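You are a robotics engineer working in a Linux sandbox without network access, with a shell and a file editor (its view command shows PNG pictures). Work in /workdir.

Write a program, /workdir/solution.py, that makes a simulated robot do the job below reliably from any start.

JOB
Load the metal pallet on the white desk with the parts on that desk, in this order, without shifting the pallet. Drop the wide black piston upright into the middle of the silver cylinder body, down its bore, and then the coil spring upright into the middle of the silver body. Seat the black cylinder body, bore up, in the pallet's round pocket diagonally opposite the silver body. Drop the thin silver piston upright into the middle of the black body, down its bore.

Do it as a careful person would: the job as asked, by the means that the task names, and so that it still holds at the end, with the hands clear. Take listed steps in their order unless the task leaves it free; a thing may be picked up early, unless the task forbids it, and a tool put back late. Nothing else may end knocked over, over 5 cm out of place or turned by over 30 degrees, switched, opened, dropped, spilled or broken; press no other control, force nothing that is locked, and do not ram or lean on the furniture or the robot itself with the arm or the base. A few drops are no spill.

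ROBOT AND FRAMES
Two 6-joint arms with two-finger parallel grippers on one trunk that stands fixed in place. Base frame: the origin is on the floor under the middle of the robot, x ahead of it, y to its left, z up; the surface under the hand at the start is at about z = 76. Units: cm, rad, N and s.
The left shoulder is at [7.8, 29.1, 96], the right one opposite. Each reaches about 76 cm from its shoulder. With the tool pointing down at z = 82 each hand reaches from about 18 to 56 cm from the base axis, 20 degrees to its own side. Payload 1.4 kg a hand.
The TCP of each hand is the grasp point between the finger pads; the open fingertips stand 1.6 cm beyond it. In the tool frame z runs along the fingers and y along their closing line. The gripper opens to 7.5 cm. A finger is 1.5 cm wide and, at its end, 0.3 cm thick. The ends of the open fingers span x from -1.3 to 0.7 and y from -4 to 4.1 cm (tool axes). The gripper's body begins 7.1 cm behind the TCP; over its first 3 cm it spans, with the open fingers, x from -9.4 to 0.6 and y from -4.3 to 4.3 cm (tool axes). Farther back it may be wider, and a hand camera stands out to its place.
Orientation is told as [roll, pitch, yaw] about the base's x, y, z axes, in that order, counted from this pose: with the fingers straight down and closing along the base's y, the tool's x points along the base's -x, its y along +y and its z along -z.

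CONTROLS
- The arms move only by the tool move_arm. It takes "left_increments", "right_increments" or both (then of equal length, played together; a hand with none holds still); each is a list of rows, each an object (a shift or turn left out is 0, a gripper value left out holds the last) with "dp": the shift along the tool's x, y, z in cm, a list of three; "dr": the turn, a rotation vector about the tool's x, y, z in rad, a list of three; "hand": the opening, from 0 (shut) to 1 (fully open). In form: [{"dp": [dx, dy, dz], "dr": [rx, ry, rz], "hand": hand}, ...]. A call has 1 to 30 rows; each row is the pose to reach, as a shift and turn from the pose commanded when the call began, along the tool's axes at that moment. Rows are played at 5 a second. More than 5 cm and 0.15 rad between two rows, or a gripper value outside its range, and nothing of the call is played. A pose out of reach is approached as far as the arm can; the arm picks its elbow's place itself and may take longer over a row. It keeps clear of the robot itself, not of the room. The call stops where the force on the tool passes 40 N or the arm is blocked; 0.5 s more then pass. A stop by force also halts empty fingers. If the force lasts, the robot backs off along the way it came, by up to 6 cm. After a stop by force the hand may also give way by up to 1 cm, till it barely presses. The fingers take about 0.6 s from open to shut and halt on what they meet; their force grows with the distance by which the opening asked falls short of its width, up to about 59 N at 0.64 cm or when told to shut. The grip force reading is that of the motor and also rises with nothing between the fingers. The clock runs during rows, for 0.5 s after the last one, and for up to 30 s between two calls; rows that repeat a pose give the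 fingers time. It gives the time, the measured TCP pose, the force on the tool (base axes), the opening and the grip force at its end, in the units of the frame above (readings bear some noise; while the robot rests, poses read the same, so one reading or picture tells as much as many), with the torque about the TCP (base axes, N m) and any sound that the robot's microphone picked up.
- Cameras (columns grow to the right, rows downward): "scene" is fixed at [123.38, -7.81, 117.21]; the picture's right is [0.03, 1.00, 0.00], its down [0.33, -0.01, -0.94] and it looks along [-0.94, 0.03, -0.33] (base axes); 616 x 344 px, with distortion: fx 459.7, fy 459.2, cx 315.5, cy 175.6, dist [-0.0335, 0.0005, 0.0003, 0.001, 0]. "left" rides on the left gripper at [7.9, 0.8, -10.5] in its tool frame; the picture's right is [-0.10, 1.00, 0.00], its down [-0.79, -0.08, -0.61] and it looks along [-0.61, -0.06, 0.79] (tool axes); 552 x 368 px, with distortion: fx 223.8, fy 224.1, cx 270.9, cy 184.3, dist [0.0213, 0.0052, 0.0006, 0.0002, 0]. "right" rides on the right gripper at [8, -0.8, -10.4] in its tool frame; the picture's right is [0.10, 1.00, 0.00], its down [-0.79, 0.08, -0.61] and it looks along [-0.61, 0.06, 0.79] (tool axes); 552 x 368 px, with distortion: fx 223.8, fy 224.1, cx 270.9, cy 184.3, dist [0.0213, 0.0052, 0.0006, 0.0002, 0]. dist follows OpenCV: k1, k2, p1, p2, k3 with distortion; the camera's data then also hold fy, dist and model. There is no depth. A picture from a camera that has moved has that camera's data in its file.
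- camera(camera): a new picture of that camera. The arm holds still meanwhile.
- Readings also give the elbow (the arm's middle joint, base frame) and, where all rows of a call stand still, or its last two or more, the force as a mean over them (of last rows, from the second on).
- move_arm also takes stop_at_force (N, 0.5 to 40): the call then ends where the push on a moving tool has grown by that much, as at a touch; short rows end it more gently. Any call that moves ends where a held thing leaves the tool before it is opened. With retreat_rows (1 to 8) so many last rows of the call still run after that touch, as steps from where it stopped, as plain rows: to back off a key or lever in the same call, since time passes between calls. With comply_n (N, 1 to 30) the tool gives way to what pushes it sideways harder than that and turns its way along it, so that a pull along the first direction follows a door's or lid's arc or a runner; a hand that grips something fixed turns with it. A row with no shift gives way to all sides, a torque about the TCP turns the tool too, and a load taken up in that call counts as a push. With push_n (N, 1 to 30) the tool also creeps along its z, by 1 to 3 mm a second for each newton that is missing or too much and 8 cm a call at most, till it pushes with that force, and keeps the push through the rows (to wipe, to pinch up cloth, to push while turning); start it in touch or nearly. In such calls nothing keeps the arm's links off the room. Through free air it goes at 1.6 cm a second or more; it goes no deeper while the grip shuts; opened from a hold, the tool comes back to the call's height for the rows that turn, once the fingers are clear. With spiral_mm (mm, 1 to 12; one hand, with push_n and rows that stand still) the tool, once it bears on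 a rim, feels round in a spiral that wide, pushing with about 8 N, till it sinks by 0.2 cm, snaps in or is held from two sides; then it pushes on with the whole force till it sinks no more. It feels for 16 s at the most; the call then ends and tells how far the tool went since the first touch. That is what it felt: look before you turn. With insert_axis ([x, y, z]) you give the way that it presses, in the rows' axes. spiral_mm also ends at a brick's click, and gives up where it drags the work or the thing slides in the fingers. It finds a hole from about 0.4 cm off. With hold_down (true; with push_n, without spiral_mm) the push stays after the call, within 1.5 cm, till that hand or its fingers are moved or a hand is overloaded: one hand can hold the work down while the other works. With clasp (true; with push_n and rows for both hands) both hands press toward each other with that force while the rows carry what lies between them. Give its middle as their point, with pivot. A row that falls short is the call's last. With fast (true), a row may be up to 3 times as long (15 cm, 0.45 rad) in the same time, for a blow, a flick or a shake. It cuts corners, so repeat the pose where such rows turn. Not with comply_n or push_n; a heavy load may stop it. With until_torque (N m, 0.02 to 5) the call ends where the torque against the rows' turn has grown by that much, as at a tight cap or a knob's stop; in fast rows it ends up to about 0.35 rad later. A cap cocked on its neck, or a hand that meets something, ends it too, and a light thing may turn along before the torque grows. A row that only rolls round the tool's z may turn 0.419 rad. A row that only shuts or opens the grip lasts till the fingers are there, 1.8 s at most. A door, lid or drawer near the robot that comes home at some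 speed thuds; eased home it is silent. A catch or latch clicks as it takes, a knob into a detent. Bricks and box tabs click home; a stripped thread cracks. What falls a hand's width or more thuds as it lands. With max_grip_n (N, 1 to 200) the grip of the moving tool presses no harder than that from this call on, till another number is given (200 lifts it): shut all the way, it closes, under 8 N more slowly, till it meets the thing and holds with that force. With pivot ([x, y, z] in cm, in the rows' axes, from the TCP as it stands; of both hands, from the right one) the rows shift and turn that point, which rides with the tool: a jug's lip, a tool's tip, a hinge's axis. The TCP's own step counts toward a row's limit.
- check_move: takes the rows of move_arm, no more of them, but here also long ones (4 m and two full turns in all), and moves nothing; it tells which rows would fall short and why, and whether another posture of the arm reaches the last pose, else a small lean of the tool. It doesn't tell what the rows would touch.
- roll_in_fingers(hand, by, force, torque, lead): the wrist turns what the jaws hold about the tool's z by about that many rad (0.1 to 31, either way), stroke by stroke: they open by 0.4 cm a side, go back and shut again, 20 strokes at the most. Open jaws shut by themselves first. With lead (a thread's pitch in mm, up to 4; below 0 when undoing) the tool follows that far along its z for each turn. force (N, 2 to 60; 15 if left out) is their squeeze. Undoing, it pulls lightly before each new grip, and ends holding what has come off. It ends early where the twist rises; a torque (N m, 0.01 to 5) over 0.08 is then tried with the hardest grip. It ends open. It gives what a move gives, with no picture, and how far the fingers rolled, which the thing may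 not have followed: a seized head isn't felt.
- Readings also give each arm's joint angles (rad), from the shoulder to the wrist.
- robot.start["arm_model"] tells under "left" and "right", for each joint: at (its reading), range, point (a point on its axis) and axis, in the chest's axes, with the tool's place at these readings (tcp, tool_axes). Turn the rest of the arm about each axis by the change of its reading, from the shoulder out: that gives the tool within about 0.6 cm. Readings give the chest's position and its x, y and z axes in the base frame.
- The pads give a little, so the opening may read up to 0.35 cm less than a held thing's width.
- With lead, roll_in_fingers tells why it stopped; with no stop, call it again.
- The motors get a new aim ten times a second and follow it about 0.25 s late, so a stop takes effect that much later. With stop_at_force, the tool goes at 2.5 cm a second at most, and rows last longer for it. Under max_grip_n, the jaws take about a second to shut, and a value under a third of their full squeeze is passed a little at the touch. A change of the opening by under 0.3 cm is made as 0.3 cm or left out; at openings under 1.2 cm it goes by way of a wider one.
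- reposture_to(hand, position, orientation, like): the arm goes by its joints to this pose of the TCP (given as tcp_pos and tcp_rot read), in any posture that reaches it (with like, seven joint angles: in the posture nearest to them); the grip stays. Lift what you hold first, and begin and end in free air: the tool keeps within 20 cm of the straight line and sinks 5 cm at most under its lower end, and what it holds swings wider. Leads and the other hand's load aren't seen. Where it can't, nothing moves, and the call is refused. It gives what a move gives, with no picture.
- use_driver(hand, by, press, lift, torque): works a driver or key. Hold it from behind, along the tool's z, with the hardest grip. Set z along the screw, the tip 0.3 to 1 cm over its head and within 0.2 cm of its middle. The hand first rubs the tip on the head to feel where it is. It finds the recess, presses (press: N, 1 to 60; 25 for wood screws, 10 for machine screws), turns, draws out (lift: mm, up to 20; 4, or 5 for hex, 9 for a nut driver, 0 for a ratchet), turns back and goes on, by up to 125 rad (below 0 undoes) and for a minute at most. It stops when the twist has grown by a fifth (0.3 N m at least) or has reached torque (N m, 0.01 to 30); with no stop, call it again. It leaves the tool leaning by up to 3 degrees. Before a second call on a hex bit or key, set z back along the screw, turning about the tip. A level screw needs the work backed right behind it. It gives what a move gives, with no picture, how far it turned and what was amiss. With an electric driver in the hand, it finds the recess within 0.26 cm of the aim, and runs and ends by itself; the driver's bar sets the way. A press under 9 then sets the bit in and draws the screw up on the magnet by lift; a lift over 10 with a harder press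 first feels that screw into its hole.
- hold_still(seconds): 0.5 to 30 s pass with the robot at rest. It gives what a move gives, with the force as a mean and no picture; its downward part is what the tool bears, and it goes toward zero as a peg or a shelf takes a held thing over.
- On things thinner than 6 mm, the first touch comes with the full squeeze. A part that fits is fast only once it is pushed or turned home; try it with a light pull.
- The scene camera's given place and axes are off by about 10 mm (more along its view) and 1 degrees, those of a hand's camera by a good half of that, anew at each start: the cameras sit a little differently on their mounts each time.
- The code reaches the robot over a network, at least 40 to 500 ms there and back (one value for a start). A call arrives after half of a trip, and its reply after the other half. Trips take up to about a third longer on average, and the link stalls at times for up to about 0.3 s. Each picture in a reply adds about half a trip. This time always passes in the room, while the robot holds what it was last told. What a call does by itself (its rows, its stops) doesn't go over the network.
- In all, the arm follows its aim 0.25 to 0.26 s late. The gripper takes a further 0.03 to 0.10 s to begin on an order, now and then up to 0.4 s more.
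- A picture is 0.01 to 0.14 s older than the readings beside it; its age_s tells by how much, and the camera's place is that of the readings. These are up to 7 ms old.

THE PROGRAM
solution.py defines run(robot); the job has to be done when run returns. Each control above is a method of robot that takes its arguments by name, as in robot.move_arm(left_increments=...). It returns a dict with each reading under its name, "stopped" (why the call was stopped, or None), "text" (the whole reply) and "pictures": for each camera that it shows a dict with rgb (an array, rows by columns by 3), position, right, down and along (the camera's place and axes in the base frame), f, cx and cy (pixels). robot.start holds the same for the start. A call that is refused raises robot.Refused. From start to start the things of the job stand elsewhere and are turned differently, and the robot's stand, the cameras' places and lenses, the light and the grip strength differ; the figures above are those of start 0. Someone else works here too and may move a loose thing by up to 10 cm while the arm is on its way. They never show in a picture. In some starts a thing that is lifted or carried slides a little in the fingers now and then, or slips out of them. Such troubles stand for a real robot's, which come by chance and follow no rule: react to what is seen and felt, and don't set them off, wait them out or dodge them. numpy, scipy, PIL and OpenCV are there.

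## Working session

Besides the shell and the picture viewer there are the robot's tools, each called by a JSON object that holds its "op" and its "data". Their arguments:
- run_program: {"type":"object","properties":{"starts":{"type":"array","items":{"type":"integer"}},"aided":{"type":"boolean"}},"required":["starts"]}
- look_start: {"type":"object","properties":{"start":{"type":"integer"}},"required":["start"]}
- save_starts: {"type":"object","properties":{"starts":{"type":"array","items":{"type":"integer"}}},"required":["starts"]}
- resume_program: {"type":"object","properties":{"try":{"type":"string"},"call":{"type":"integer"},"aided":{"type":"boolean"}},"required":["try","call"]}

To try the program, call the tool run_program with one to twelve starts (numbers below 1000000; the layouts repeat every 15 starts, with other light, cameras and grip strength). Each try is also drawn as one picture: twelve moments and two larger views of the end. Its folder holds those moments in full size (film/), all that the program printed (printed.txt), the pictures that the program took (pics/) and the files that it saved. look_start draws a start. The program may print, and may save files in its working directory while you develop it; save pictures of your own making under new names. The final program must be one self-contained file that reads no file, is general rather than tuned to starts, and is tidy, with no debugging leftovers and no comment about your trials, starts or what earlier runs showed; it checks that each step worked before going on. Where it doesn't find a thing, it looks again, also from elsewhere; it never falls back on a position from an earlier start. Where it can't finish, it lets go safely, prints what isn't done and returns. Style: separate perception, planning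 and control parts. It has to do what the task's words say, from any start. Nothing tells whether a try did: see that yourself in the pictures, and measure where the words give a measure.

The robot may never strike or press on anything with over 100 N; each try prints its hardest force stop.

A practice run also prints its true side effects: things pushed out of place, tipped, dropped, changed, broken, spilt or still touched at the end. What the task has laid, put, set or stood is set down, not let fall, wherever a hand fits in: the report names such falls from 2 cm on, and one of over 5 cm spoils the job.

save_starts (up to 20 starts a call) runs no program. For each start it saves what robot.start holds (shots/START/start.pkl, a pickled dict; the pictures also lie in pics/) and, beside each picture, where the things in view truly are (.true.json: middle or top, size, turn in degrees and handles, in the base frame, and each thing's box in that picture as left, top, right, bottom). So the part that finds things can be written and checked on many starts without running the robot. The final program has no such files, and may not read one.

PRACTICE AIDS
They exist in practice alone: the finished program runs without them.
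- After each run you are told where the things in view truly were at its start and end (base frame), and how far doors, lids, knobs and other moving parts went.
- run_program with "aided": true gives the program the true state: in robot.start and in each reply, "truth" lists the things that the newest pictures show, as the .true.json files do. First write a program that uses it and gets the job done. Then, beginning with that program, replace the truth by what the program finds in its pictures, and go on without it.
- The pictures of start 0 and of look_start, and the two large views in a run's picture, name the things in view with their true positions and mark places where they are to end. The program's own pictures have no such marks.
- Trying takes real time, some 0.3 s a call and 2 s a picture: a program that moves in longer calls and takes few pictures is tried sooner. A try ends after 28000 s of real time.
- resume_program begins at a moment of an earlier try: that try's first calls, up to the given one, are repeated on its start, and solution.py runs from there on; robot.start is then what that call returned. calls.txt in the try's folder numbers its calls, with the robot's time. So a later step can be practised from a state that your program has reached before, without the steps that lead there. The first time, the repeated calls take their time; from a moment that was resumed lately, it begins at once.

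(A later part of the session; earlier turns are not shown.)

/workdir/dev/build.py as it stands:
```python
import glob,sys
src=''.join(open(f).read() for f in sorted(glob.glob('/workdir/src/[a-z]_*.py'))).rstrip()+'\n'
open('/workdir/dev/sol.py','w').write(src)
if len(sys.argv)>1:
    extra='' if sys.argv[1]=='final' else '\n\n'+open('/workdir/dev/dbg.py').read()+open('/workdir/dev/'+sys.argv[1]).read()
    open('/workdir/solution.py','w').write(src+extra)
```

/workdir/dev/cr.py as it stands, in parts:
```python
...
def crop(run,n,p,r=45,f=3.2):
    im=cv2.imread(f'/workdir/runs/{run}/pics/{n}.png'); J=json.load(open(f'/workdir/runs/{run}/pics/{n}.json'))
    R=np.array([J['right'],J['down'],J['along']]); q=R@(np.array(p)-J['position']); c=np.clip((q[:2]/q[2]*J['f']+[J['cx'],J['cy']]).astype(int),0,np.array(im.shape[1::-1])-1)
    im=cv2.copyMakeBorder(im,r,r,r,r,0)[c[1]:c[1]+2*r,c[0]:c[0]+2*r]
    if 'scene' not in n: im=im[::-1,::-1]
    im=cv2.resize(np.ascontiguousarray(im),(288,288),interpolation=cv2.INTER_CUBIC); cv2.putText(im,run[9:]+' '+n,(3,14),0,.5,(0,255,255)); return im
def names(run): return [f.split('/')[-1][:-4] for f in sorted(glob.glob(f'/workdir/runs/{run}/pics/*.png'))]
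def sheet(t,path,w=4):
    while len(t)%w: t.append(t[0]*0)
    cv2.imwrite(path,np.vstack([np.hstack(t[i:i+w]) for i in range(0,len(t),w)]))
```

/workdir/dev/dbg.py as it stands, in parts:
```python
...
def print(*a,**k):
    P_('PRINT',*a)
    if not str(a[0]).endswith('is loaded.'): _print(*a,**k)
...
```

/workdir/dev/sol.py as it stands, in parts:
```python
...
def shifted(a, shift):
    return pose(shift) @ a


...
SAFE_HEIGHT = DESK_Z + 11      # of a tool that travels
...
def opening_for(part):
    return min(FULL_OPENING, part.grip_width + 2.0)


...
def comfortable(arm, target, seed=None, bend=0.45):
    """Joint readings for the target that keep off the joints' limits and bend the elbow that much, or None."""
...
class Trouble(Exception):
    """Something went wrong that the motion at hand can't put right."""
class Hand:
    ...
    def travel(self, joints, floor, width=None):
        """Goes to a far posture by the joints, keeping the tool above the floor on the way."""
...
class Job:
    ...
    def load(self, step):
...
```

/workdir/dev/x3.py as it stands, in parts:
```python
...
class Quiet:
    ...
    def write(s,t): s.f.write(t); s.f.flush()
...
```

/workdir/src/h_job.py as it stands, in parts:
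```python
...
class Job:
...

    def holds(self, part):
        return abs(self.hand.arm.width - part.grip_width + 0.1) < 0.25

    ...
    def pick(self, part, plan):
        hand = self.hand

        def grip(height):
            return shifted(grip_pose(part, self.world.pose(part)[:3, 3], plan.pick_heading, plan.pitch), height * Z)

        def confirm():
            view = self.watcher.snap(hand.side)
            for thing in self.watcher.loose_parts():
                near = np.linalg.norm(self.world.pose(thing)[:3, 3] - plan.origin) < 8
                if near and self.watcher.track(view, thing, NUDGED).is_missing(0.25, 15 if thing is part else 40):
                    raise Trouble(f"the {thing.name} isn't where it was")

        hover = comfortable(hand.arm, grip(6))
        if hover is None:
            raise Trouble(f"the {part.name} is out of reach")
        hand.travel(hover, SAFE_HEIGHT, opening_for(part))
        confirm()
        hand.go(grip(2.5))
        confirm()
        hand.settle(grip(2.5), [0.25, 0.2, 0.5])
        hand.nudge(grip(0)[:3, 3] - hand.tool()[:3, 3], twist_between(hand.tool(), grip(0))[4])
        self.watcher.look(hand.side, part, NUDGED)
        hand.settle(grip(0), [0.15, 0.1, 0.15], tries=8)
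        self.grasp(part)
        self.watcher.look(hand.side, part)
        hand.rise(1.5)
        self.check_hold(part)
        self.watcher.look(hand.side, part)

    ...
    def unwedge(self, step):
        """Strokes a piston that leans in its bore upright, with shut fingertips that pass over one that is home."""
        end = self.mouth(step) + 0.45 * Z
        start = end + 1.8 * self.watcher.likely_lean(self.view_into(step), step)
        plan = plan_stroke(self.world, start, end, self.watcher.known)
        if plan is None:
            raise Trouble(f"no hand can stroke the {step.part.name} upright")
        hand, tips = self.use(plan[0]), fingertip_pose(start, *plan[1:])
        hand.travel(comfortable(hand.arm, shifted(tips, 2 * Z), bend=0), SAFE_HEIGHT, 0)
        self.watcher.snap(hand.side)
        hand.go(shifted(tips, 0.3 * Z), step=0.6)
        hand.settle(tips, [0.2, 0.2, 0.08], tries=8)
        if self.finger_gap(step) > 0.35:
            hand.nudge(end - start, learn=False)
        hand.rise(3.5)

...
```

{"op": "run_program", "data": {"starts": [200,201,202,203,204,205,206,207,208,209,210,211]}}

```text
start 200: the program ran to its end; ended at 291 s after 143 calls; force stops 0; side effects: none; picture: runs/032_start200/film.png
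truly, at the start (base frame, cm): wide piston middle [48.9, 3.4, 77.0], turned -74.0 degrees; wide-bore cylinder body middle [52.3, -15.3, 80.7], turned 135.0 degrees; coil spring middle [36.9, -6.2, 76.7], turned -111.0 degrees; narrow-bore cylinder body middle [56.1, 12.5, 77.1], turned 17.0 degrees; pallet 04 front right pocket top [55.8, -2.5, 79.4], turned 135.0 degrees; thin piston middle [61.0, 4.0, 77.0], turned -153.0 degrees; workpiece pallet middle [54.0, -8.9, 78.0], turned 135.0 degrees; laptop middle [41.2, -42.3, 77.2], turned -139.0 degrees; network plug middle [55.0, -27.3, 77.4], turned -139.0 degrees; enter key middle [37.1, -49.8, 78.5], slid to -0.0 (shut 0.0, open 0.2)
truly, at the end (base frame, cm): wide piston middle [52.2, -15.2, 80.8], turned -80.0 degrees; wide-bore cylinder body middle [52.2, -15.3, 80.7], turned 135.0 degrees; coil spring middle [52.2, -15.3, 80.9], turned -132.0 degrees; narrow-bore cylinder body middle [55.7, -2.5, 80.6], turned 8.0 degrees; pallet 04 front right pocket top [55.7, -2.5, 79.4], turned 135.0 degrees; thin piston middle [55.6, -2.5, 80.8], turned -160.0 degrees; laptop middle [41.2, -42.3, 77.2], turned -139.0 degrees; network plug middle [55.0, -27.3, 77.4], turned -139.0 degrees; enter key middle [37.1, -49.8, 78.5], slid to -0.0 (shut 0.0, open 0.2); workpiece pallet middle [54.0, -8.9, 78.0], turned 135.0 degrees; laptop lid middle [52.9, -55.8, 91.0], turned to 112.0 degrees (shut 0.0, open 130.0)
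truly, parts that move: enter key slides from 0 (shut) to 2 (open) mm: -0 at the start, -0 to -0 on the way, -0 at the end; laptop lid turns from 0 (shut) to 130 (open) degrees: 112 at the start, 112 to 112 on the way, 112 at the end
The wide black piston is loaded.
The coil spring is loaded.
The black cylinder body is loaded.
The thin silver piston is loaded.

start 201: the program ran to its end; ended at 258 s after 137 calls; force stops 0; side effects: none; picture: runs/032_start201/film.png
truly, at the start (base frame, cm): wide piston middle [47.7, -11.9, 77.0], turned 0.0 degrees; wide-bore cylinder body middle [67.6, -23.4, 80.7], turned 135.0 degrees; coil spring middle [49.5, -8.9, 76.7], turned 132.0 degrees; narrow-bore cylinder body middle [62.9, -5.4, 77.1], turned -28.0 degrees; pallet 04 front right pocket top [71.1, -10.6, 79.4], turned 135.0 degrees; thin piston middle [58.8, 3.7, 77.0], turned 60.0 degrees; laptop middle [41.2, -42.3, 77.2], turned -139.0 degrees; network plug middle [55.0, -27.3, 77.4], turned -139.0 degrees; enter key middle [37.1, -49.8, 78.5], slid to -0.0 (shut 0.0, open 0.2); laptop lid middle [52.9, -55.8, 91.0], turned to 112.0 degrees (shut 0.0, open 130.0); workpiece pallet middle [69.4, -17.0, 78.0], turned 135.0 degrees
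truly, at the end (base frame, cm): wide piston middle [67.5, -23.5, 80.8], turned -20.0 degrees; wide-bore cylinder body middle [67.6, -23.4, 80.7], turned 137.0 degrees; narrow-bore cylinder body middle [71.0, -10.6, 80.6], turned -37.0 degrees; pallet 04 front right pocket top [71.1, -10.6, 79.4], turned 135.0 degrees; thin piston middle [71.1, -10.7, 80.8], turned 58.0 degrees; laptop middle [41.2, -42.3, 77.2], turned -139.0 degrees; network plug middle [55.0, -27.3, 77.4], turned -139.0 degrees; enter key middle [37.1, -49.8, 78.5], slid to -0.0 (shut 0.0, open 0.2); laptop lid middle [52.9, -55.8, 91.0], turned to 112.0 degrees (shut 0.0, open 130.0); workpiece pallet middle [69.3, -17.0, 78.0], turned 135.0 degrees
truly, parts that move: enter key slides from 0 (shut) to 2 (open) mm: -0 at the start, -0 to -0 on the way, -0 at the end; laptop lid turns from 0 (shut) to 130 (open) degrees: 112 at the start, 112 to 112 on the way, 112 at the end
The wide black piston is loaded.
The coil spring is loaded.
The black cylinder body is loaded.
The thin silver piston is loaded.

start 202: the program ran to its end; ended at 300 s after 152 calls; force stops 0; side effects: none; picture: runs/032_start202/film.png
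truly, at the start (base frame, cm): wide piston middle [43.0, 2.1, 77.0], turned 40.0 degrees; wide-bore cylinder body middle [56.4, -11.2, 80.7], turned 135.0 degrees; coil spring middle [45.6, -8.7, 76.7], turned 126.0 degrees; narrow-bore cylinder body middle [58.6, 14.8, 77.1], turned -115.0 degrees; pallet 04 front right pocket top [59.9, 1.6, 79.4], turned 135.0 degrees; thin piston middle [49.0, 6.2, 77.0], turned -23.0 degrees; laptop middle [44.7, -38.7, 77.2], turned -139.0 degrees; workpiece pallet middle [58.1, -4.8, 78.0], turned 135.0 degrees; network plug middle [58.6, -23.8, 77.4], turned -139.0 degrees; enter key middle [40.6, -46.3, 78.5], slid to -0.0 (shut 0.0, open 0.2)
truly, at the end (base frame, cm): wide piston middle [56.5, -11.1, 80.8], turned 15.0 degrees; wide-bore cylinder body middle [56.4, -11.2, 80.7], turned 140.0 degrees; coil spring middle [56.4, -11.1, 80.9], turned 123.0 degrees; narrow-bore cylinder body middle [59.8, 1.7, 80.6], turned -125.0 degrees; pallet 04 front right pocket top [59.8, 1.6, 79.4], turned 135.0 degrees; thin piston middle [59.8, 1.7, 80.8], turned -22.0 degrees; laptop middle [44.7, -38.7, 77.2], turned -139.0 degrees; enter key middle [40.6, -46.3, 78.5], slid to -0.0 (shut 0.0, open 0.2); network plug middle [58.6, -23.8, 77.4], turned -139.0 degrees; laptop lid middle [56.5, -52.3, 91.0], turned to 112.0 degrees (shut 0.0, open 130.0); workpiece pallet middle [58.1, -4.8, 78.0], turned 135.0 degrees
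truly, parts that move: enter key slides from 0 (shut) to 2 (open) mm: -0 at the start, -0 to -0 on the way, -0 at the end; laptop lid turns from 0 (shut) to 130 (open) degrees: 112 at the start, 112 to 112 on the way, 112 at the end
Trying again: the wide black piston isn't where it was.
The wide black piston is loaded.
The coil spring is loaded.
The black cylinder body is loaded.
The thin silver piston is loaded.

start 203: the program ran to its end; ended at 286 s after 142 calls; force stops 0; side effects: none; picture: runs/032_start203/film.png
truly, at the start (base frame, cm): wide piston middle [47.0, 0.5, 77.0], turned 24.0 degrees; wide-bore cylinder body middle [51.2, -16.4, 80.7], turned 135.0 degrees; coil spring middle [41.3, -9.6, 76.7], turned 58.0 degrees; narrow-bore cylinder body middle [60.5, 12.2, 77.1], turned -106.0 degrees; pallet 04 front right pocket top [54.7, -3.6, 79.4], turned 135.0 degrees; thin piston middle [49.4, 9.5, 77.0], turned 64.0 degrees; workpiece pallet middle [53.0, -10.0, 78.0], turned 135.0 degrees; network plug middle [55.0, -27.3, 77.4], turned -139.0 degrees; laptop middle [41.2, -42.3, 77.2], turned -139.0 degrees; enter key middle [37.1, -49.8, 78.5], slid to -0.0 (shut 0.0, open 0.2)
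truly, at the end (base frame, cm): wide piston middle [51.1, -16.3, 80.8], turned 1.0 degrees; wide-bore cylinder body middle [51.2, -16.4, 80.7], turned 134.0 degrees; coil spring middle [51.2, -16.4, 80.9], turned 51.0 degrees; narrow-bore cylinder body middle [54.7, -3.6, 80.6], turned -119.0 degrees; pallet 04 front right pocket top [54.7, -3.6, 79.4], turned 135.0 degrees; thin piston middle [54.7, -3.6, 80.8], turned 52.0 degrees; laptop middle [41.2, -42.3, 77.2], turned -139.0 degrees; network plug middle [55.0, -27.3, 77.4], turned -139.0 degrees; enter key middle [37.1, -49.8, 78.5], slid to -0.0 (shut 0.0, open 0.2); workpiece pallet middle [53.0, -10.0, 78.0], turned 135.0 degrees; laptop lid middle [52.9, -55.8, 91.0], turned to 112.0 degrees (shut 0.0, open 130.0)
truly, parts that move: enter key slides from 0 (shut) to 2 (open) mm: -0 at the start, -0 to -0 on the way, -0 at the end; laptop lid turns from 0 (shut) to 130 (open) degrees: 112 at the start, 112 to 112 on the way, 112 at the end
The wide black piston is loaded.
The coil spring is loaded.
The black cylinder body is loaded.
The thin silver piston is loaded.

start 204: the program ran to its end; ended at 323 s after 142 calls; force stops 0; side effects: none; picture: runs/032_start204/film.png
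truly, at the start (base frame, cm): wide piston middle [47.0, -9.5, 77.0], turned 102.0 degrees; wide-bore cylinder body middle [61.5, -10.2, 80.7], turned 135.0 degrees; coil spring middle [53.6, 5.8, 76.7], turned -68.0 degrees; narrow-bore cylinder body middle [61.7, 18.5, 77.1], turned -41.0 degrees; pallet 04 front right pocket top [64.9, 2.6, 79.4], turned 135.0 degrees; thin piston middle [44.1, 2.9, 77.0], turned -51.0 degrees; laptop middle [44.7, -38.7, 77.2], turned -139.0 degrees; network plug middle [58.6, -23.8, 77.4], turned -139.0 degrees; enter key middle [40.6, -46.3, 78.5], slid to -0.0 (shut 0.0, open 0.2); workpiece pallet middle [63.2, -3.8, 78.0], turned 135.0 degrees
truly, at the end (base frame, cm): wide piston middle [61.3, -10.2, 80.8], turned 95.0 degrees; wide-bore cylinder body middle [61.4, -10.2, 80.7], turned 134.0 degrees; coil spring middle [61.4, -10.3, 80.9], turned -85.0 degrees; narrow-bore cylinder body middle [65.0, 2.6, 80.6], turned -67.0 degrees; pallet 04 front right pocket top [64.9, 2.6, 79.4], turned 135.0 degrees; thin piston middle [64.9, 2.5, 80.8], turned -61.0 degrees; laptop middle [44.7, -38.7, 77.2], turned -139.0 degrees; enter key middle [40.6, -46.3, 78.5], slid to -0.0 (shut 0.0, open 0.2); network plug middle [58.6, -23.8, 77.4], turned -139.0 degrees; laptop lid middle [56.5, -52.3, 91.0], turned to 112.0 degrees (shut 0.0, open 130.0); workpiece pallet middle [63.2, -3.8, 78.0], turned 135.0 degrees
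truly, parts that move: enter key slides from 0 (shut) to 2 (open) mm: -0 at the start, -0 to -0 on the way, -0 at the end; laptop lid turns from 0 (shut) to 130 (open) degrees: 112 at the start, 112 to 112 on the way, 112 at the end
The wide black piston is loaded.
The coil spring is loaded.
The black cylinder body is loaded.
The thin silver piston is loaded.

start 205: the program ran to its end; ended at 323 s after 164 calls; force stops 0; side effects: none; picture: runs/032_start205/film.png
truly, at the start (base frame, cm): wide piston middle [55.3, 12.9, 77.0], turned 57.0 degrees; wide-bore cylinder body middle [56.0, -4.7, 80.7], turned 135.0 degrees; coil spring middle [46.7, -4.9, 76.7], turned -177.0 degrees; narrow-bore cylinder body middle [60.7, 17.0, 77.1], turned -174.0 degrees; pallet 04 front right pocket top [59.4, 8.1, 79.4], turned 135.0 degrees; thin piston middle [48.3, 8.6, 77.0], turned -97.0 degrees; workpiece pallet middle [57.7, 1.7, 78.0], turned 135.0 degrees; laptop middle [44.7, -38.7, 77.2], turned -139.0 degrees; network plug middle [58.6, -23.8, 77.4], turned -139.0 degrees
truly, at the end (base frame, cm): wide piston middle [55.9, -4.7, 80.8], turned 21.0 degrees; wide-bore cylinder body middle [56.0, -4.7, 80.7], turned 137.0 degrees; coil spring middle [56.0, -4.7, 80.9], turned 178.0 degrees; narrow-bore cylinder body middle [59.4, 8.1, 80.6], turned 171.0 degrees; pallet 04 front right pocket top [59.4, 8.1, 79.4], turned 135.0 degrees; thin piston middle [59.4, 8.1, 80.8], turned -79.0 degrees; laptop middle [44.7, -38.7, 77.2], turned -139.0 degrees; enter key middle [40.6, -46.3, 78.5], slid to -0.0 (shut 0.0, open 0.2); network plug middle [58.6, -23.8, 77.4], turned -139.0 degrees; laptop lid middle [56.5, -52.3, 91.0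], turned to 112.0 degrees (shut 0.0, open 130.0); workpiece pallet middle [57.7, 1.7, 78.0], turned 135.0 degrees
truly, parts that move: enter key slides from 0 (shut) to 2 (open) mm: -0 at the start, -0 to -0 on the way, -0 at the end; laptop lid turns from 0 (shut) to 130 (open) degrees: 112 at the start, 112 to 112 on the way, 112 at the end
Trying again: the wide black piston isn't where it was.
The wide black piston is loaded.
The coil spring is loaded.
The black cylinder body is loaded.
The thin silver piston is loaded.

start 206: the program ran to its end; ended at 306 s after 151 calls; force stops 0; side effects: none; picture: runs/032_start206/film.png
truly, at the start (base frame, cm): wide piston middle [44.8, -1.3, 77.0], turned 113.0 degrees; wide-bore cylinder body middle [63.0, -4.6, 80.7], turned 135.0 degrees; coil spring middle [51.0, -8.7, 76.7], turned 156.0 degrees; narrow-bore cylinder body middle [51.7, 12.7, 77.1], turned 43.0 degrees; pallet 04 front right pocket top [66.5, 8.2, 79.4], turned 135.0 degrees; thin piston middle [48.5, 6.6, 77.0], turned -47.0 degrees; network plug middle [58.6, -23.8, 77.4], turned -139.0 degrees; laptop middle [44.7, -38.7, 77.2], turned -139.0 degrees; workpiece pallet middle [64.8, 1.8, 78.0], turned 135.0 degrees; enter key middle [40.6, -46.3, 78.5], slid to -0.0 (shut 0.0, open 0.2)
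truly, at the end (base frame, cm): wide piston middle [63.0, -4.5, 80.8], turned 105.0 degrees; wide-bore cylinder body middle [63.0, -4.6, 80.7], turned 134.0 degrees; coil spring middle [63.0, -4.6, 80.9], turned 154.0 degrees; narrow-bore cylinder body middle [66.5, 8.3, 80.6], turned 42.0 degrees; pallet 04 front right pocket top [66.5, 8.2, 79.4], turned 135.0 degrees; thin piston middle [66.4, 8.3, 80.8], turned -36.0 degrees; laptop middle [44.7, -38.7, 77.2], turned -139.0 degrees; enter key middle [40.6, -46.3, 78.5], slid to -0.0 (shut 0.0, open 0.2); network plug middle [58.6, -23.8, 77.4], turned -139.0 degrees; laptop lid middle [56.5, -52.3, 91.0], turned to 112.0 degrees (shut 0.0, open 130.0)
truly, parts that move: enter key slides from 0 (shut) to 2 (open) mm: -0 at the start, -0 to -0 on the way, -0 at the end; laptop lid turns from 0 (shut) to 130 (open) degrees: 112 at the start, 112 to 112 on the way, 112 at the end
Trying again: the wide black piston isn't where it was.
The wide black piston is loaded.
The coil spring is loaded.
The black cylinder body is loaded.
The thin silver piston is loaded.

start 207: the program ran to its end; ended at 329 s after 185 calls; force stops 0; side effects: none; picture: runs/032_start207/film.png
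truly, at the start (base frame, cm): wide piston middle [46.2, -0.4, 77.0], turned 52.0 degrees; wide-bore cylinder body middle [60.6, -2.2, 80.7], turned 135.0 degrees; coil spring middle [48.5, 3.7, 76.7], turned -99.0 degrees; narrow-bore cylinder body middle [70.9, 16.6, 77.1], turned 50.0 degrees; pallet 04 front right pocket top [64.0, 10.6, 79.4], turned 135.0 degrees; thin piston middle [65.8, 21.5, 77.0], turned 160.0 degrees; laptop middle [48.2, -35.2, 77.2], turned -139.0 degrees; network plug middle [62.1, -20.2, 77.4], turned -139.0 degrees; enter key middle [44.2, -42.7, 78.5], slid to -0.0 (shut 0.0, open 0.2); workpiece pallet middle [62.3, 4.2, 78.0], turned 135.0 degrees
truly, at the end (base frame, cm): wide piston middle [60.4, -2.2, 80.8], turned 40.0 degrees; wide-bore cylinder body middle [60.5, -2.2, 80.7], turned 138.0 degrees; coil spring middle [60.5, -2.2, 80.9], turned -112.0 degrees; narrow-bore cylinder body middle [64.0, 10.5, 80.6], turned 43.0 degrees; pallet 04 front right pocket top [64.0, 10.6, 79.4], turned 135.0 degrees; thin piston middle [63.9, 10.5, 80.8], turned 141.0 degrees; laptop middle [48.2, -35.2, 77.2], turned -139.0 degrees; enter key middle [44.2, -42.7, 78.5], slid to -0.0 (shut 0.0, open 0.2); laptop lid middle [60.0, -48.8, 91.0], turned to 112.0 degrees (shut 0.0, open 130.0); network plug middle [62.1, -20.2, 77.4], turned -139.0 degrees; workpiece pallet middle [62.3, 4.2, 78.0], turned 135.0 degrees
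truly, parts that move: enter key slides from 0 (shut) to 2 (open) mm: -0 at the start, -0 to -0 on the way, -0 at the end; laptop lid turns from 0 (shut) to 130 (open) degrees: 112 at the start, 112 to 112 on the way, 112 at the end
The wide black piston isn't seen in its bore, but was felt in and lies nowhere else.
The wide black piston is loaded.
The coil spring is loaded.
The black cylinder body is loaded.
The thin silver piston is loaded.

start 208: the program ran to its end; ended at 258 s after 141 calls; force stops 0; side effects: none; picture: runs/032_start208/film.png
truly, at the start (base frame, cm): wide piston middle [39.3, -6.5, 77.0], turned -23.0 degrees; wide-bore cylinder body middle [51.4, -16.2, 80.7], turned 135.0 degrees; coil spring middle [44.3, -6.9, 76.7], turned 144.0 degrees; narrow-bore cylinder body middle [58.2, 9.7, 77.1], turned -69.0 degrees; pallet 04 front right pocket top [54.9, -3.4, 79.4], turned 135.0 degrees; thin piston middle [45.9, 2.3, 77.0], turned 158.0 degrees; workpiece pallet middle [53.2, -9.8, 78.0], turned 135.0 degrees; network plug middle [55.0, -27.3, 77.4], turned -139.0 degrees; laptop middle [41.2, -42.3, 77.2], turned -139.0 degrees; enter key middle [37.1, -49.8, 78.5], slid to -0.0 (shut 0.0, open 0.2)
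truly, at the end (base frame, cm): wide piston middle [51.4, -16.2, 80.8], turned -43.0 degrees; wide-bore cylinder body middle [51.4, -16.2, 80.7], turned 139.0 degrees; coil spring middle [51.3, -16.4, 80.9], turned 168.0 degrees; narrow-bore cylinder body middle [54.9, -3.4, 80.6], turned -80.0 degrees; pallet 04 front right pocket top [54.9, -3.4, 79.4], turned 135.0 degrees; thin piston middle [54.9, -3.5, 80.8], turned 136.0 degrees; laptop middle [41.2, -42.3, 77.2], turned -139.0 degrees; network plug middle [55.0, -27.3, 77.4], turned -139.0 degrees; enter key middle [37.1, -49.8, 78.5], slid to -0.0 (shut 0.0, open 0.2); workpiece pallet middle [53.2, -9.8, 78.0], turned 135.0 degrees; laptop lid middle [52.9, -55.8, 91.0], turned to 112.0 degrees (shut 0.0, open 130.0)
truly, parts that move: enter key slides from 0 (shut) to 2 (open) mm: -0 at the start, -0 to -0 on the way, -0 at the end; laptop lid turns from 0 (shut) to 130 (open) degrees: 112 at the start, 112 to 112 on the way, 112 at the end
The wide black piston is loaded.
The coil spring is loaded.
The black cylinder body is loaded.
The thin silver piston is loaded.

start 209: the program ran to its end; ended at 291 s after 141 calls; force stops 0; side effects: none; picture: runs/032_start209/film.png
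truly, at the start (base frame, cm): wide piston middle [45.7, 6.9, 77.0], turned 116.0 degrees; wide-bore cylinder body middle [60.1, -7.5, 80.7], turned 135.0 degrees; coil spring middle [49.2, 0.3, 76.7], turned 107.0 degrees; narrow-bore cylinder body middle [68.4, 21.8, 77.1], turned 149.0 degrees; pallet 04 front right pocket top [63.5, 5.3, 79.4], turned 135.0 degrees; thin piston middle [57.7, 18.2, 77.0], turned -138.0 degrees; laptop middle [48.2, -35.2, 77.2], turned -139.0 degrees; workpiece pallet middle [61.8, -1.1, 78.0], turned 135.0 degrees; network plug middle [62.1, -20.2, 77.4], turned -139.0 degrees; enter key middle [44.2, -42.7, 78.5], slid to -0.0 (shut 0.0, open 0.2)
truly, at the end (base frame, cm): wide piston middle [59.9, -7.5, 80.8], turned 99.0 degrees; wide-bore cylinder body middle [60.0, -7.5, 80.7], turned 136.0 degrees; narrow-bore cylinder body middle [63.5, 5.3, 80.6], turned 134.0 degrees; pallet 04 front right pocket top [63.5, 5.3, 79.4], turned 135.0 degrees; thin piston middle [63.5, 5.3, 80.8], turned -148.0 degrees; laptop middle [48.2, -35.2, 77.2], turned -139.0 degrees; enter key middle [44.2, -42.7, 78.5], slid to -0.0 (shut 0.0, open 0.2); laptop lid middle [60.0, -48.8, 91.0], turned to 112.0 degrees (shut 0.0, open 130.0); network plug middle [62.1, -20.2, 77.4], turned -139.0 degrees; workpiece pallet middle [61.8, -1.1, 78.0], turned 135.0 degrees
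truly, parts that move: enter key slides from 0 (shut) to 2 (open) mm: -0 at the start, -0 to -0 on the way, -0 at the end; laptop lid turns from 0 (shut) to 130 (open) degrees: 112 at the start, 112 to 112 on the way, 112 at the end
The wide black piston is loaded.
The coil spring is loaded.
The black cylinder body is loaded.
The thin silver piston is loaded.

start 210: the program ran to its end; ended at 260 s after 140 calls; force stops 0; side effects: none; picture: runs/032_start210/film.png
truly, at the start (base frame, cm): wide piston middle [41.9, -1.3, 77.0], turned -115.0 degrees; wide-bore cylinder body middle [56.0, -4.8, 80.7], turned 135.0 degrees; coil spring middle [47.4, 8.3, 76.7], turned 86.0 degrees; narrow-bore cylinder body middle [64.3, 21.2, 77.1], turned 5.0 degrees; pallet 04 front right pocket top [59.5, 8.0, 79.4], turned 135.0 degrees; thin piston middle [60.9, 15.6, 77.0], turned -168.0 degrees; enter key middle [40.6, -46.3, 78.5], slid to -0.0 (shut 0.0, open 0.2); laptop middle [44.7, -38.7, 77.2], turned -139.0 degrees; laptop lid middle [56.5, -52.3, 91.0], turned to 112.0 degrees (shut 0.0, open 130.0); workpiece pallet middle [57.8, 1.6, 78.0], turned 135.0 degrees; network plug middle [58.6, -23.8, 77.4], turned -139.0 degrees
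truly, at the end (base frame, cm): wide piston middle [56.0, -4.9, 80.8], turned -131.0 degrees; wide-bore cylinder body middle [56.0, -4.8, 80.7], turned 134.0 degrees; coil spring middle [55.9, -5.0, 80.9], turned 68.0 degrees; narrow-bore cylinder body middle [59.4, 8.0, 80.6], turned -12.0 degrees; pallet 04 front right pocket top [59.5, 8.0, 79.4], turned 135.0 degrees; thin piston middle [59.4, 7.9, 80.8], turned -172.0 degrees; laptop middle [44.7, -38.7, 77.2], turned -139.0 degrees; enter key middle [40.6, -46.3, 78.5], slid to -0.0 (shut 0.0, open 0.2); network plug middle [58.6, -23.8, 77.4], turned -139.0 degrees; laptop lid middle [56.5, -52.3, 91.0], turned to 112.0 degrees (shut 0.0, open 130.0); workpiece pallet middle [57.8, 1.6, 78.0], turned 135.0 degrees
truly, parts that move: enter key slides from 0 (shut) to 2 (open) mm: -0 at the start, -0 to -0 on the way, -0 at the end; laptop lid turns from 0 (shut) to 130 (open) degrees: 112 at the start, 112 to 112 on the way, 112 at the end
The wide black piston is loaded.
The coil spring is loaded.
The black cylinder body is loaded.
The thin silver piston is loaded.

start 211: the program ran to its end; ended at 249 s after 139 calls; force stops 0; side effects: none; picture: runs/032_start211/film.png
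truly, at the start (base frame, cm): wide piston middle [58.5, -3.1, 77.0], turned 90.0 degrees; wide-bore cylinder body middle [65.4, -21.2, 80.7], turned 135.0 degrees; coil spring middle [60.1, -7.6, 76.7], turned -56.0 degrees; narrow-bore cylinder body middle [67.7, 2.0, 77.1], turned 26.0 degrees; pallet 04 front right pocket top [68.9, -8.5, 79.4], turned 135.0 degrees; thin piston middle [63.4, -5.4, 77.0], turned 41.0 degrees; laptop middle [41.2, -42.3, 77.2], turned -139.0 degrees; network plug middle [55.0, -27.3, 77.4], turned -139.0 degrees; enter key middle [37.1, -49.8, 78.5], slid to -0.0 (shut 0.0, open 0.2); laptop lid middle [52.9, -55.8, 91.0], turned to 112.0 degrees (shut 0.0, open 130.0); workpiece pallet middle [67.2, -14.8, 78.0], turned 135.0 degrees
truly, at the end (base frame, cm): wide piston middle [65.3, -21.3, 80.8], turned 81.0 degrees; wide-bore cylinder body middle [65.4, -21.2, 80.7], turned 140.0 degrees; coil spring middle [65.2, -21.3, 80.9], turned -69.0 degrees; narrow-bore cylinder body middle [68.8, -8.5, 80.6], turned 22.0 degrees; pallet 04 front right pocket top [68.9, -8.5, 79.4], turned 135.0 degrees; thin piston middle [68.8, -8.5, 80.8], turned 36.0 degrees; laptop middle [41.2, -42.3, 77.2], turned -139.0 degrees; network plug middle [55.0, -27.3, 77.4], turned -139.0 degrees; enter key middle [37.1, -49.8, 78.5], slid to -0.0 (shut 0.0, open 0.2); laptop lid middle [52.9, -55.8, 91.0], turned to 112.0 degrees (shut 0.0, open 130.0); workpiece pallet middle [67.2, -14.9, 78.0], turned 135.0 degrees
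truly, parts that move: enter key slides from 0 (shut) to 2 (open) mm: -0 at the start, -0 to -0 on the way, -0 at the end; laptop lid turns from 0 (shut) to 130 (open) degrees: 112 at the start, 112 to 112 on the way, 112 at the end
The wide black piston is loaded.
The coil spring is loaded.
The black cylinder body is loaded.
The thin silver piston is loaded.
```

```bash
cd /workdir/dev; cat cr.py; ls ../runs/032_start201/ ../runs/032_start201/pics | tr '\n' ' '; cat ../runs/032_start201/calls.txt | cut -c1-100 | grep camera | tr '\n' ';' | cut -c1-1500
```

```text
import cv2,json,numpy as np,glob
def crop(run,n,p,r=45,f=3.2):
    im=cv2.imread(f'/workdir/runs/{run}/pics/{n}.png'); J=json.load(open(f'/workdir/runs/{run}/pics/{n}.json'))
    R=np.array([J['right'],J['down'],J['along']]); q=R@(np.array(p)-J['position']); c=np.clip((q[:2]/q[2]*J['f']+[J['cx'],J['cy']]).astype(int),0,np.array(im.shape[1::-1])-1)
    im=cv2.copyMakeBorder(im,r,r,r,r,0)[c[1]:c[1]+2*r,c[0]:c[0]+2*r]
    if 'scene' not in n: im=im[::-1,::-1]
    im=cv2.resize(np.ascontiguousarray(im),(288,288),interpolation=cv2.INTER_CUBIC); cv2.putText(im,run[9:]+' '+n,(3,14),0,.5,(0,255,255)); return im
def names(run): return [f.split('/')[-1][:-4] for f in sorted(glob.glob(f'/workdir/runs/{run}/pics/*.png'))]
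def sheet(t,path,w=4):
    while len(t)%w: t.append(t[0]*0)
    cv2.imwrite(path,np.vstack([np.hstack(t[i:i+w]) for i in range(0,len(t),w)]))
../runs/032_start201/: calls.txt film film.png pics printed.txt solution.py  ../runs/032_start201/pics: 000_left.json 000_left.png 000_right.json 000_right.png 000_scene.json 000_scene.png 001_scene.json 001_scene.png 005_left.json 005_left.png 006_scene.json 006_scene.png 007_scene.json 007_scene.png 009_left.json 009_left.png 013_right.json 013_right.png 016_right.json 016_right.png 018_right.json 018_right.png 021_right.json 021_right.png 024_right.json 024_right.png 025_scene.json 025_scene.png 028_right.json 028_right.png 030_right.json 030_right.png 032_right.json 032_right.png 036_right.json 036_right.png 038_right.json 038_right.png 041_right.json 041_right.png 043_right.json 043_right.png 058_right.json 058_right.png 061_right.json 061_right.png 062_scene.json 062_scene.png 065_right.json 065_right.png 067_right.json 067_right.png 069_right.json 069_right.png 076_right.json 076_right.png 078_right.json 078_right.png 081_right.json 081_right.png 083_right.json 083_right.png 095_right.json 095_right.png 097_right.json 097_right.png 098_scene.json 098_scene.png 101_right.json 101_right.png 103_right.json 103_right.png 105_right.json 105_right.png 107_right.json 107_right.png 109_right.json 109_right.png 112_right.json 112_right.png 114_right.json 114_right.png 125_right.json 125_right.png 128_right.json 128_right.png 129_scene.json 129_scene.png 132_right.json 132_right.png 134_right.json 134_right.png 136_right.json 136_right.png 138_right.json 138_right.png 140_right.json 140_right.png 143_right.json 143_right.png 145_right.json 145_right.png 158_right.json 158_right.png 160_right.json 160_right.png 1 0.1 s camera;4 10.2 s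 camera;5 10.9 s camera;6 11.3 s camera;8 13.8 s camera;11 21.7 s camera;13 24.7 s camera;15 28.8 s camera;17 31.4 s camera;19 64.7 s camera;20 65.3 s camera;22 76.0 s camera;24 77.7 s camera;26 79.8 s camera;29 83.6 s camera;31 85.2 s camera;33 90.7 s camera;35 92.3 s camera;47 112.5 s camera;49 115.5 s camera;50 115.8 s camera;52 124.5 s camera;54 126.2 s camera;56 128.2 s camera;62 135.2 s camera;64 136.8 s camera;66 141.9 s camera;68 143.6 s camera;78 160.0 s camera;80 163.1 s camera;81 163.4 s camera;83 174.4 s camera;85 176.1 s camera;87 178.3 s camera;89 180.8 s camera;91 182.4 s camera;93 185.6 s camera;95 187.6 s camera;105 204.1 s camera;107 207.0 s camera;108 207.2 s camera;110 219.0 s camera;112 220.7 s camera;114 222.9 s camera;116 225.7 s camera;118 227.3 s camera;120 231.7 s camera;122 233.3 s camera;134 252.1 s camera;136 253.7 s camera;
```

```bash
cd /workdir/dev; cat > bores.py <<'E'
import sys
from cr import *
def bore_views(run,p):
    out=[]
    for n in names(run):
        if 'scene' in n: continue
        J=json.load(open(f'/workdir/runs/{run}/pics/{n}.json')); d=np.array(p)-J['position']; R=np.array([J['right'],J['down'],J['along']]); q=R@d
        if 14<np.linalg.norm(d)<24 and -d[2]/np.linalg.norm(d)>.68 and abs(q[0]/q[2])<.2: out.append(n)
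    return out
if __name__=='__main__':
    T=[]
    for a in sys.argv[1:]:
        run,x,y=a.split(':'); p=[float(x),float(y),81.9]; v=bore_views(run,p); print(run,v)
        T+=[crop(run,n,p,36) for n in v[-4:]]
        while len(T)%4: T.append(T[0]*0)
    sheet(T,'../view/bores.png')
E
python bores.py 032_start201:67.6:-23.4 032_start209:60:-7.5 032_start207:60.5:-2.2
```

```text
032_start201 []
032_start209 []
032_start207 []Traceback (most recent call last):
  File "/workdir/dev/bores.py", line 16, in <module>
    sheet(T,'../view/bores.png')
    ~~~~~^^^^^^^^^^^^^^^^^^^^^^^
  File "/workdir/dev/cr.py", line 11, in sheet
    cv2.imwrite(path,np.vstack([np.hstack(t[i:i+w]) for i in range(0,len(t),w)]))
                     ~~~~~~~~~^^^^^^^^^^^^^^^^^^^^^^^^^^^^^^^^^^^^^^^^^^^^^^^^^^
    return _nx.concatenate(arrs, 0, dtype=dtype, casting=casting)
           ~~~~~~~~~~~~~~~^^^^^^^^^^^^^^^^^^^^^^^^^^^^^^^^^^^^^^^
ValueError: need at least one array to concatenate
```

View /workdir/view/bores.png

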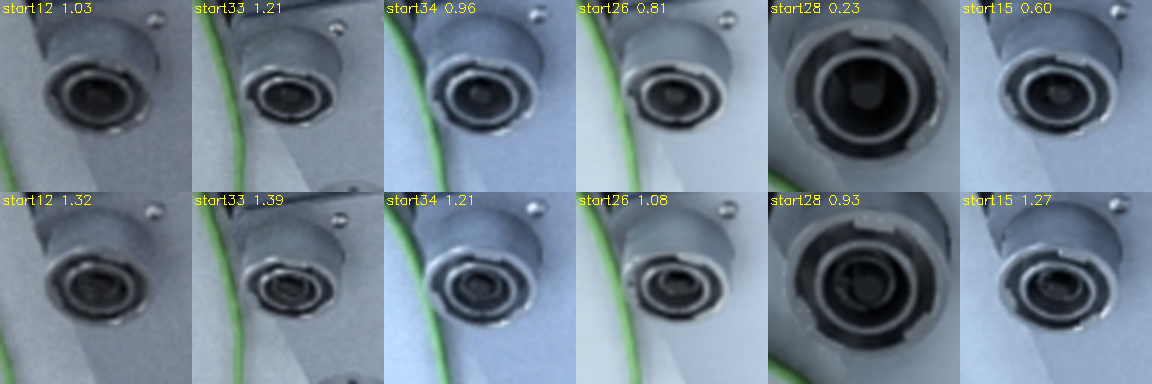

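```bash
cd /workdir/dev; sed -i 's|if 14<np.linalg.norm(d)<24 and -d\[2\]/np.linalg.norm(d)>.68 and abs(q\[0\]/q\[2\])<.2|if 14<np.linalg.norm(d)<30 and abs(q[0]/q[2])<.17 and -.65<q[1]/q[2]<-.1 and int(n[:3])>40|' bores.py; rm ../view/bores.png; python bores.py 032_start201:67.6:-23.4 032_start209:60:-7.5 032_start207:60.5:-2.2
```

```text
032_start201 ['041_right', '043_right', '058_right', '081_right', '083_right', '095_right']
032_start209 ['046_right', '048_right', '064_right', '085_right', '088_right', '101_right']
032_start207 ['045_right', '047_right', '063_right', '065_right', '084_right', '086_right', '089_right', '135_right', '137_right', '149_right']
```

View /workdir/view/bores.png

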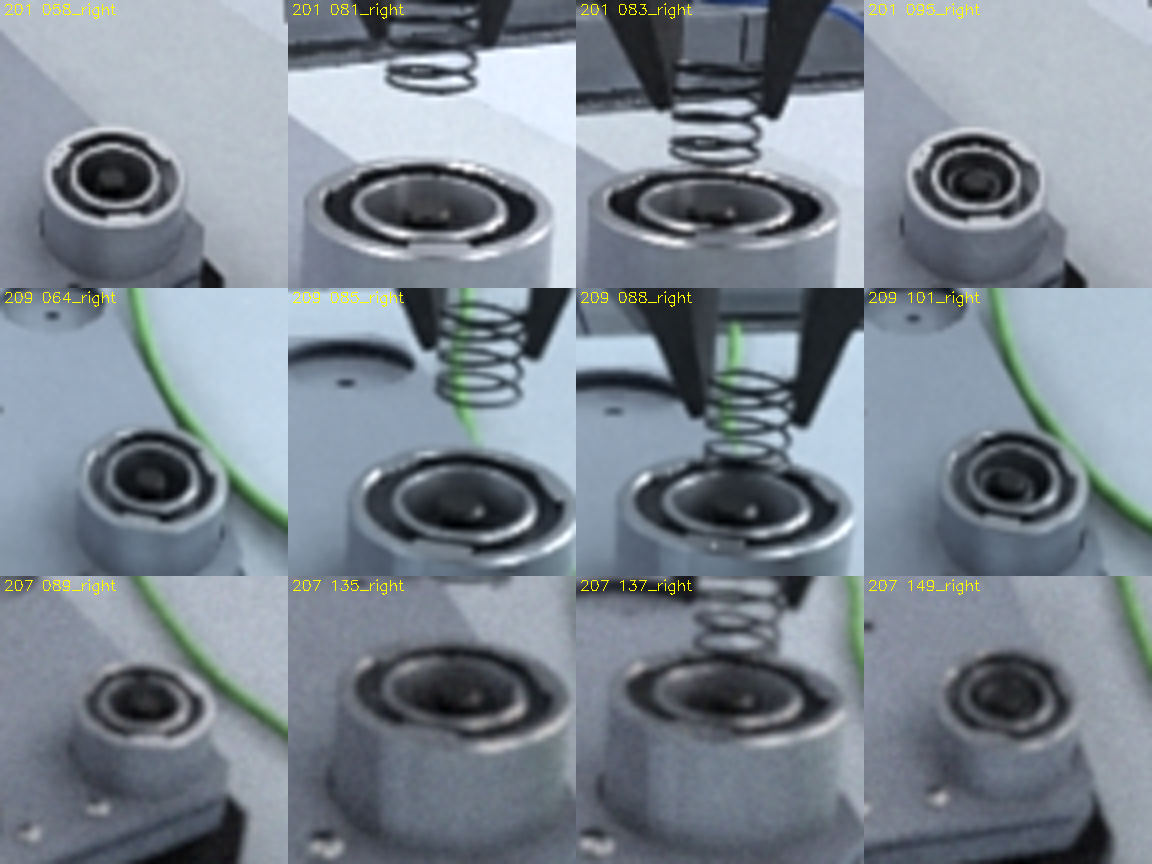

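```bash
cd /workdir; python - <<'E'
def sub(p,a,b):
    s=open(p).read(); assert s.count(a)==1,(p,a); open(p,'w').write(s.replace(a,b))
sub('src/h_job.py','''        hover = comfortable(hand.arm, grip(6))
        if hover is None:
            raise Trouble(f"the {part.name} is out of reach")
        hand.travel(hover, SAFE_HEIGHT, opening_for(part))
''','''        self.hover(grip(6), opening_for(part))
''')
sub('src/h_job.py','''        hand.travel(comfortable(hand.arm, shifted(tips, 2 * Z), bend=0), SAFE_HEIGHT, 0)
''','''        self.hover(shifted(tips, 2 * Z), 0)
''')
sub('src/h_job.py','''    def holds(self, part):''','''    def hover(self, target, width):
        """Takes the hand from anywhere to a pose just above its work."""
        joints = comfortable(self.hand.arm, target)
        if joints is None:
            raise Trouble(f"the {self.hand.side} arm doesn't reach its work")
        self.hand.travel(joints, SAFE_HEIGHT, width)

    def holds(self, part):''')
E
cp -r src dev/src_v7; cd dev; python build.py x6.py
```

```text
(no output)
```

{"op": "resume_program", "data": {"try": "022_start111", "call": 150, "aided": true}}

```text
start 111: the program ran to its end; ended at 365 s after 19 calls; force stops 0; side effects: none; picture: runs/033_start111/film.png
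truly, at the start (base frame, cm): wide piston middle [47.7, -11.9, 77.0], turned 0.0 degrees; wide-bore cylinder body middle [67.6, -23.4, 80.7], turned 135.0 degrees; coil spring middle [49.5, -8.9, 76.7], turned 132.0 degrees; narrow-bore cylinder body middle [62.9, -5.4, 77.1], turned -28.0 degrees; pallet 04 front right pocket top [71.1, -10.6, 79.4], turned 135.0 degrees; thin piston middle [58.8, 3.7, 77.0], turned 60.0 degrees; laptop middle [41.2, -42.3, 77.2], turned -139.0 degrees; network plug middle [55.0, -27.3, 77.4], turned -139.0 degrees; enter key middle [37.1, -49.8, 78.5], slid to -0.0 (shut 0.0, open 0.2); laptop lid middle [52.9, -55.8, 91.0], turned to 112.0 degrees (shut 0.0, open 130.0); workpiece pallet middle [69.4, -17.0, 78.0], turned 135.0 degrees
truly, at the end (base frame, cm): wide piston middle [67.5, -23.3, 80.8], turned -35.0 degrees; wide-bore cylinder body middle [67.6, -23.4, 80.7], turned 137.0 degrees; coil spring middle [67.5, -23.3, 80.9], turned 104.0 degrees; narrow-bore cylinder body middle [71.1, -10.6, 80.6], turned -35.0 degrees; pallet 04 front right pocket top [71.1, -10.6, 79.4], turned 135.0 degrees; thin piston middle [71.2, -10.6, 80.8], turned 69.0 degrees; laptop middle [41.2, -42.3, 77.2], turned -139.0 degrees; network plug middle [55.0, -27.3, 77.4], turned -139.0 degrees; enter key middle [37.1, -49.8, 78.5], slid to -0.0 (shut 0.0, open 0.2); laptop lid middle [52.9, -55.8, 91.0], turned to 112.0 degrees (shut 0.0, open 130.0); workpiece pallet middle [69.4, -17.0, 78.0], turned 135.0 degrees
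truly, parts that move: enter key slides from 0 (shut) to 2 (open) mm: -0 at the start, -0 to -0 on the way, -0 at the end; laptop lid turns from 0 (shut) to 130 (open) degrees: 112 at the start, 112 to 112 on the way, 112 at the end
home True
```

```bash
cd /workdir/dev; python build.py final; cd ..; awk 'length>120{print FILENAME": "FNR}' solution.py; grep -n -i -E "open\(|pickle|truth|debug|trial|todo" solution.py; grep -n "print(" solution.py; cp solution.py dev/sol_v7_final.py
```

```text
1568:            print(f"Trying again: {trouble}.")
1579:                        print(f"The {step.part.name} isn't seen in its bore, but was felt in and lies nowhere else.")
1584:                print(f"Trying again: {trouble}.")
1599:                print(f"The {remaining.pop(0).part.name} is loaded.")
1601:            print(f"Stopping: {trouble}. Not loaded: {', '.join(step.part.name for step in remaining)}.")
```

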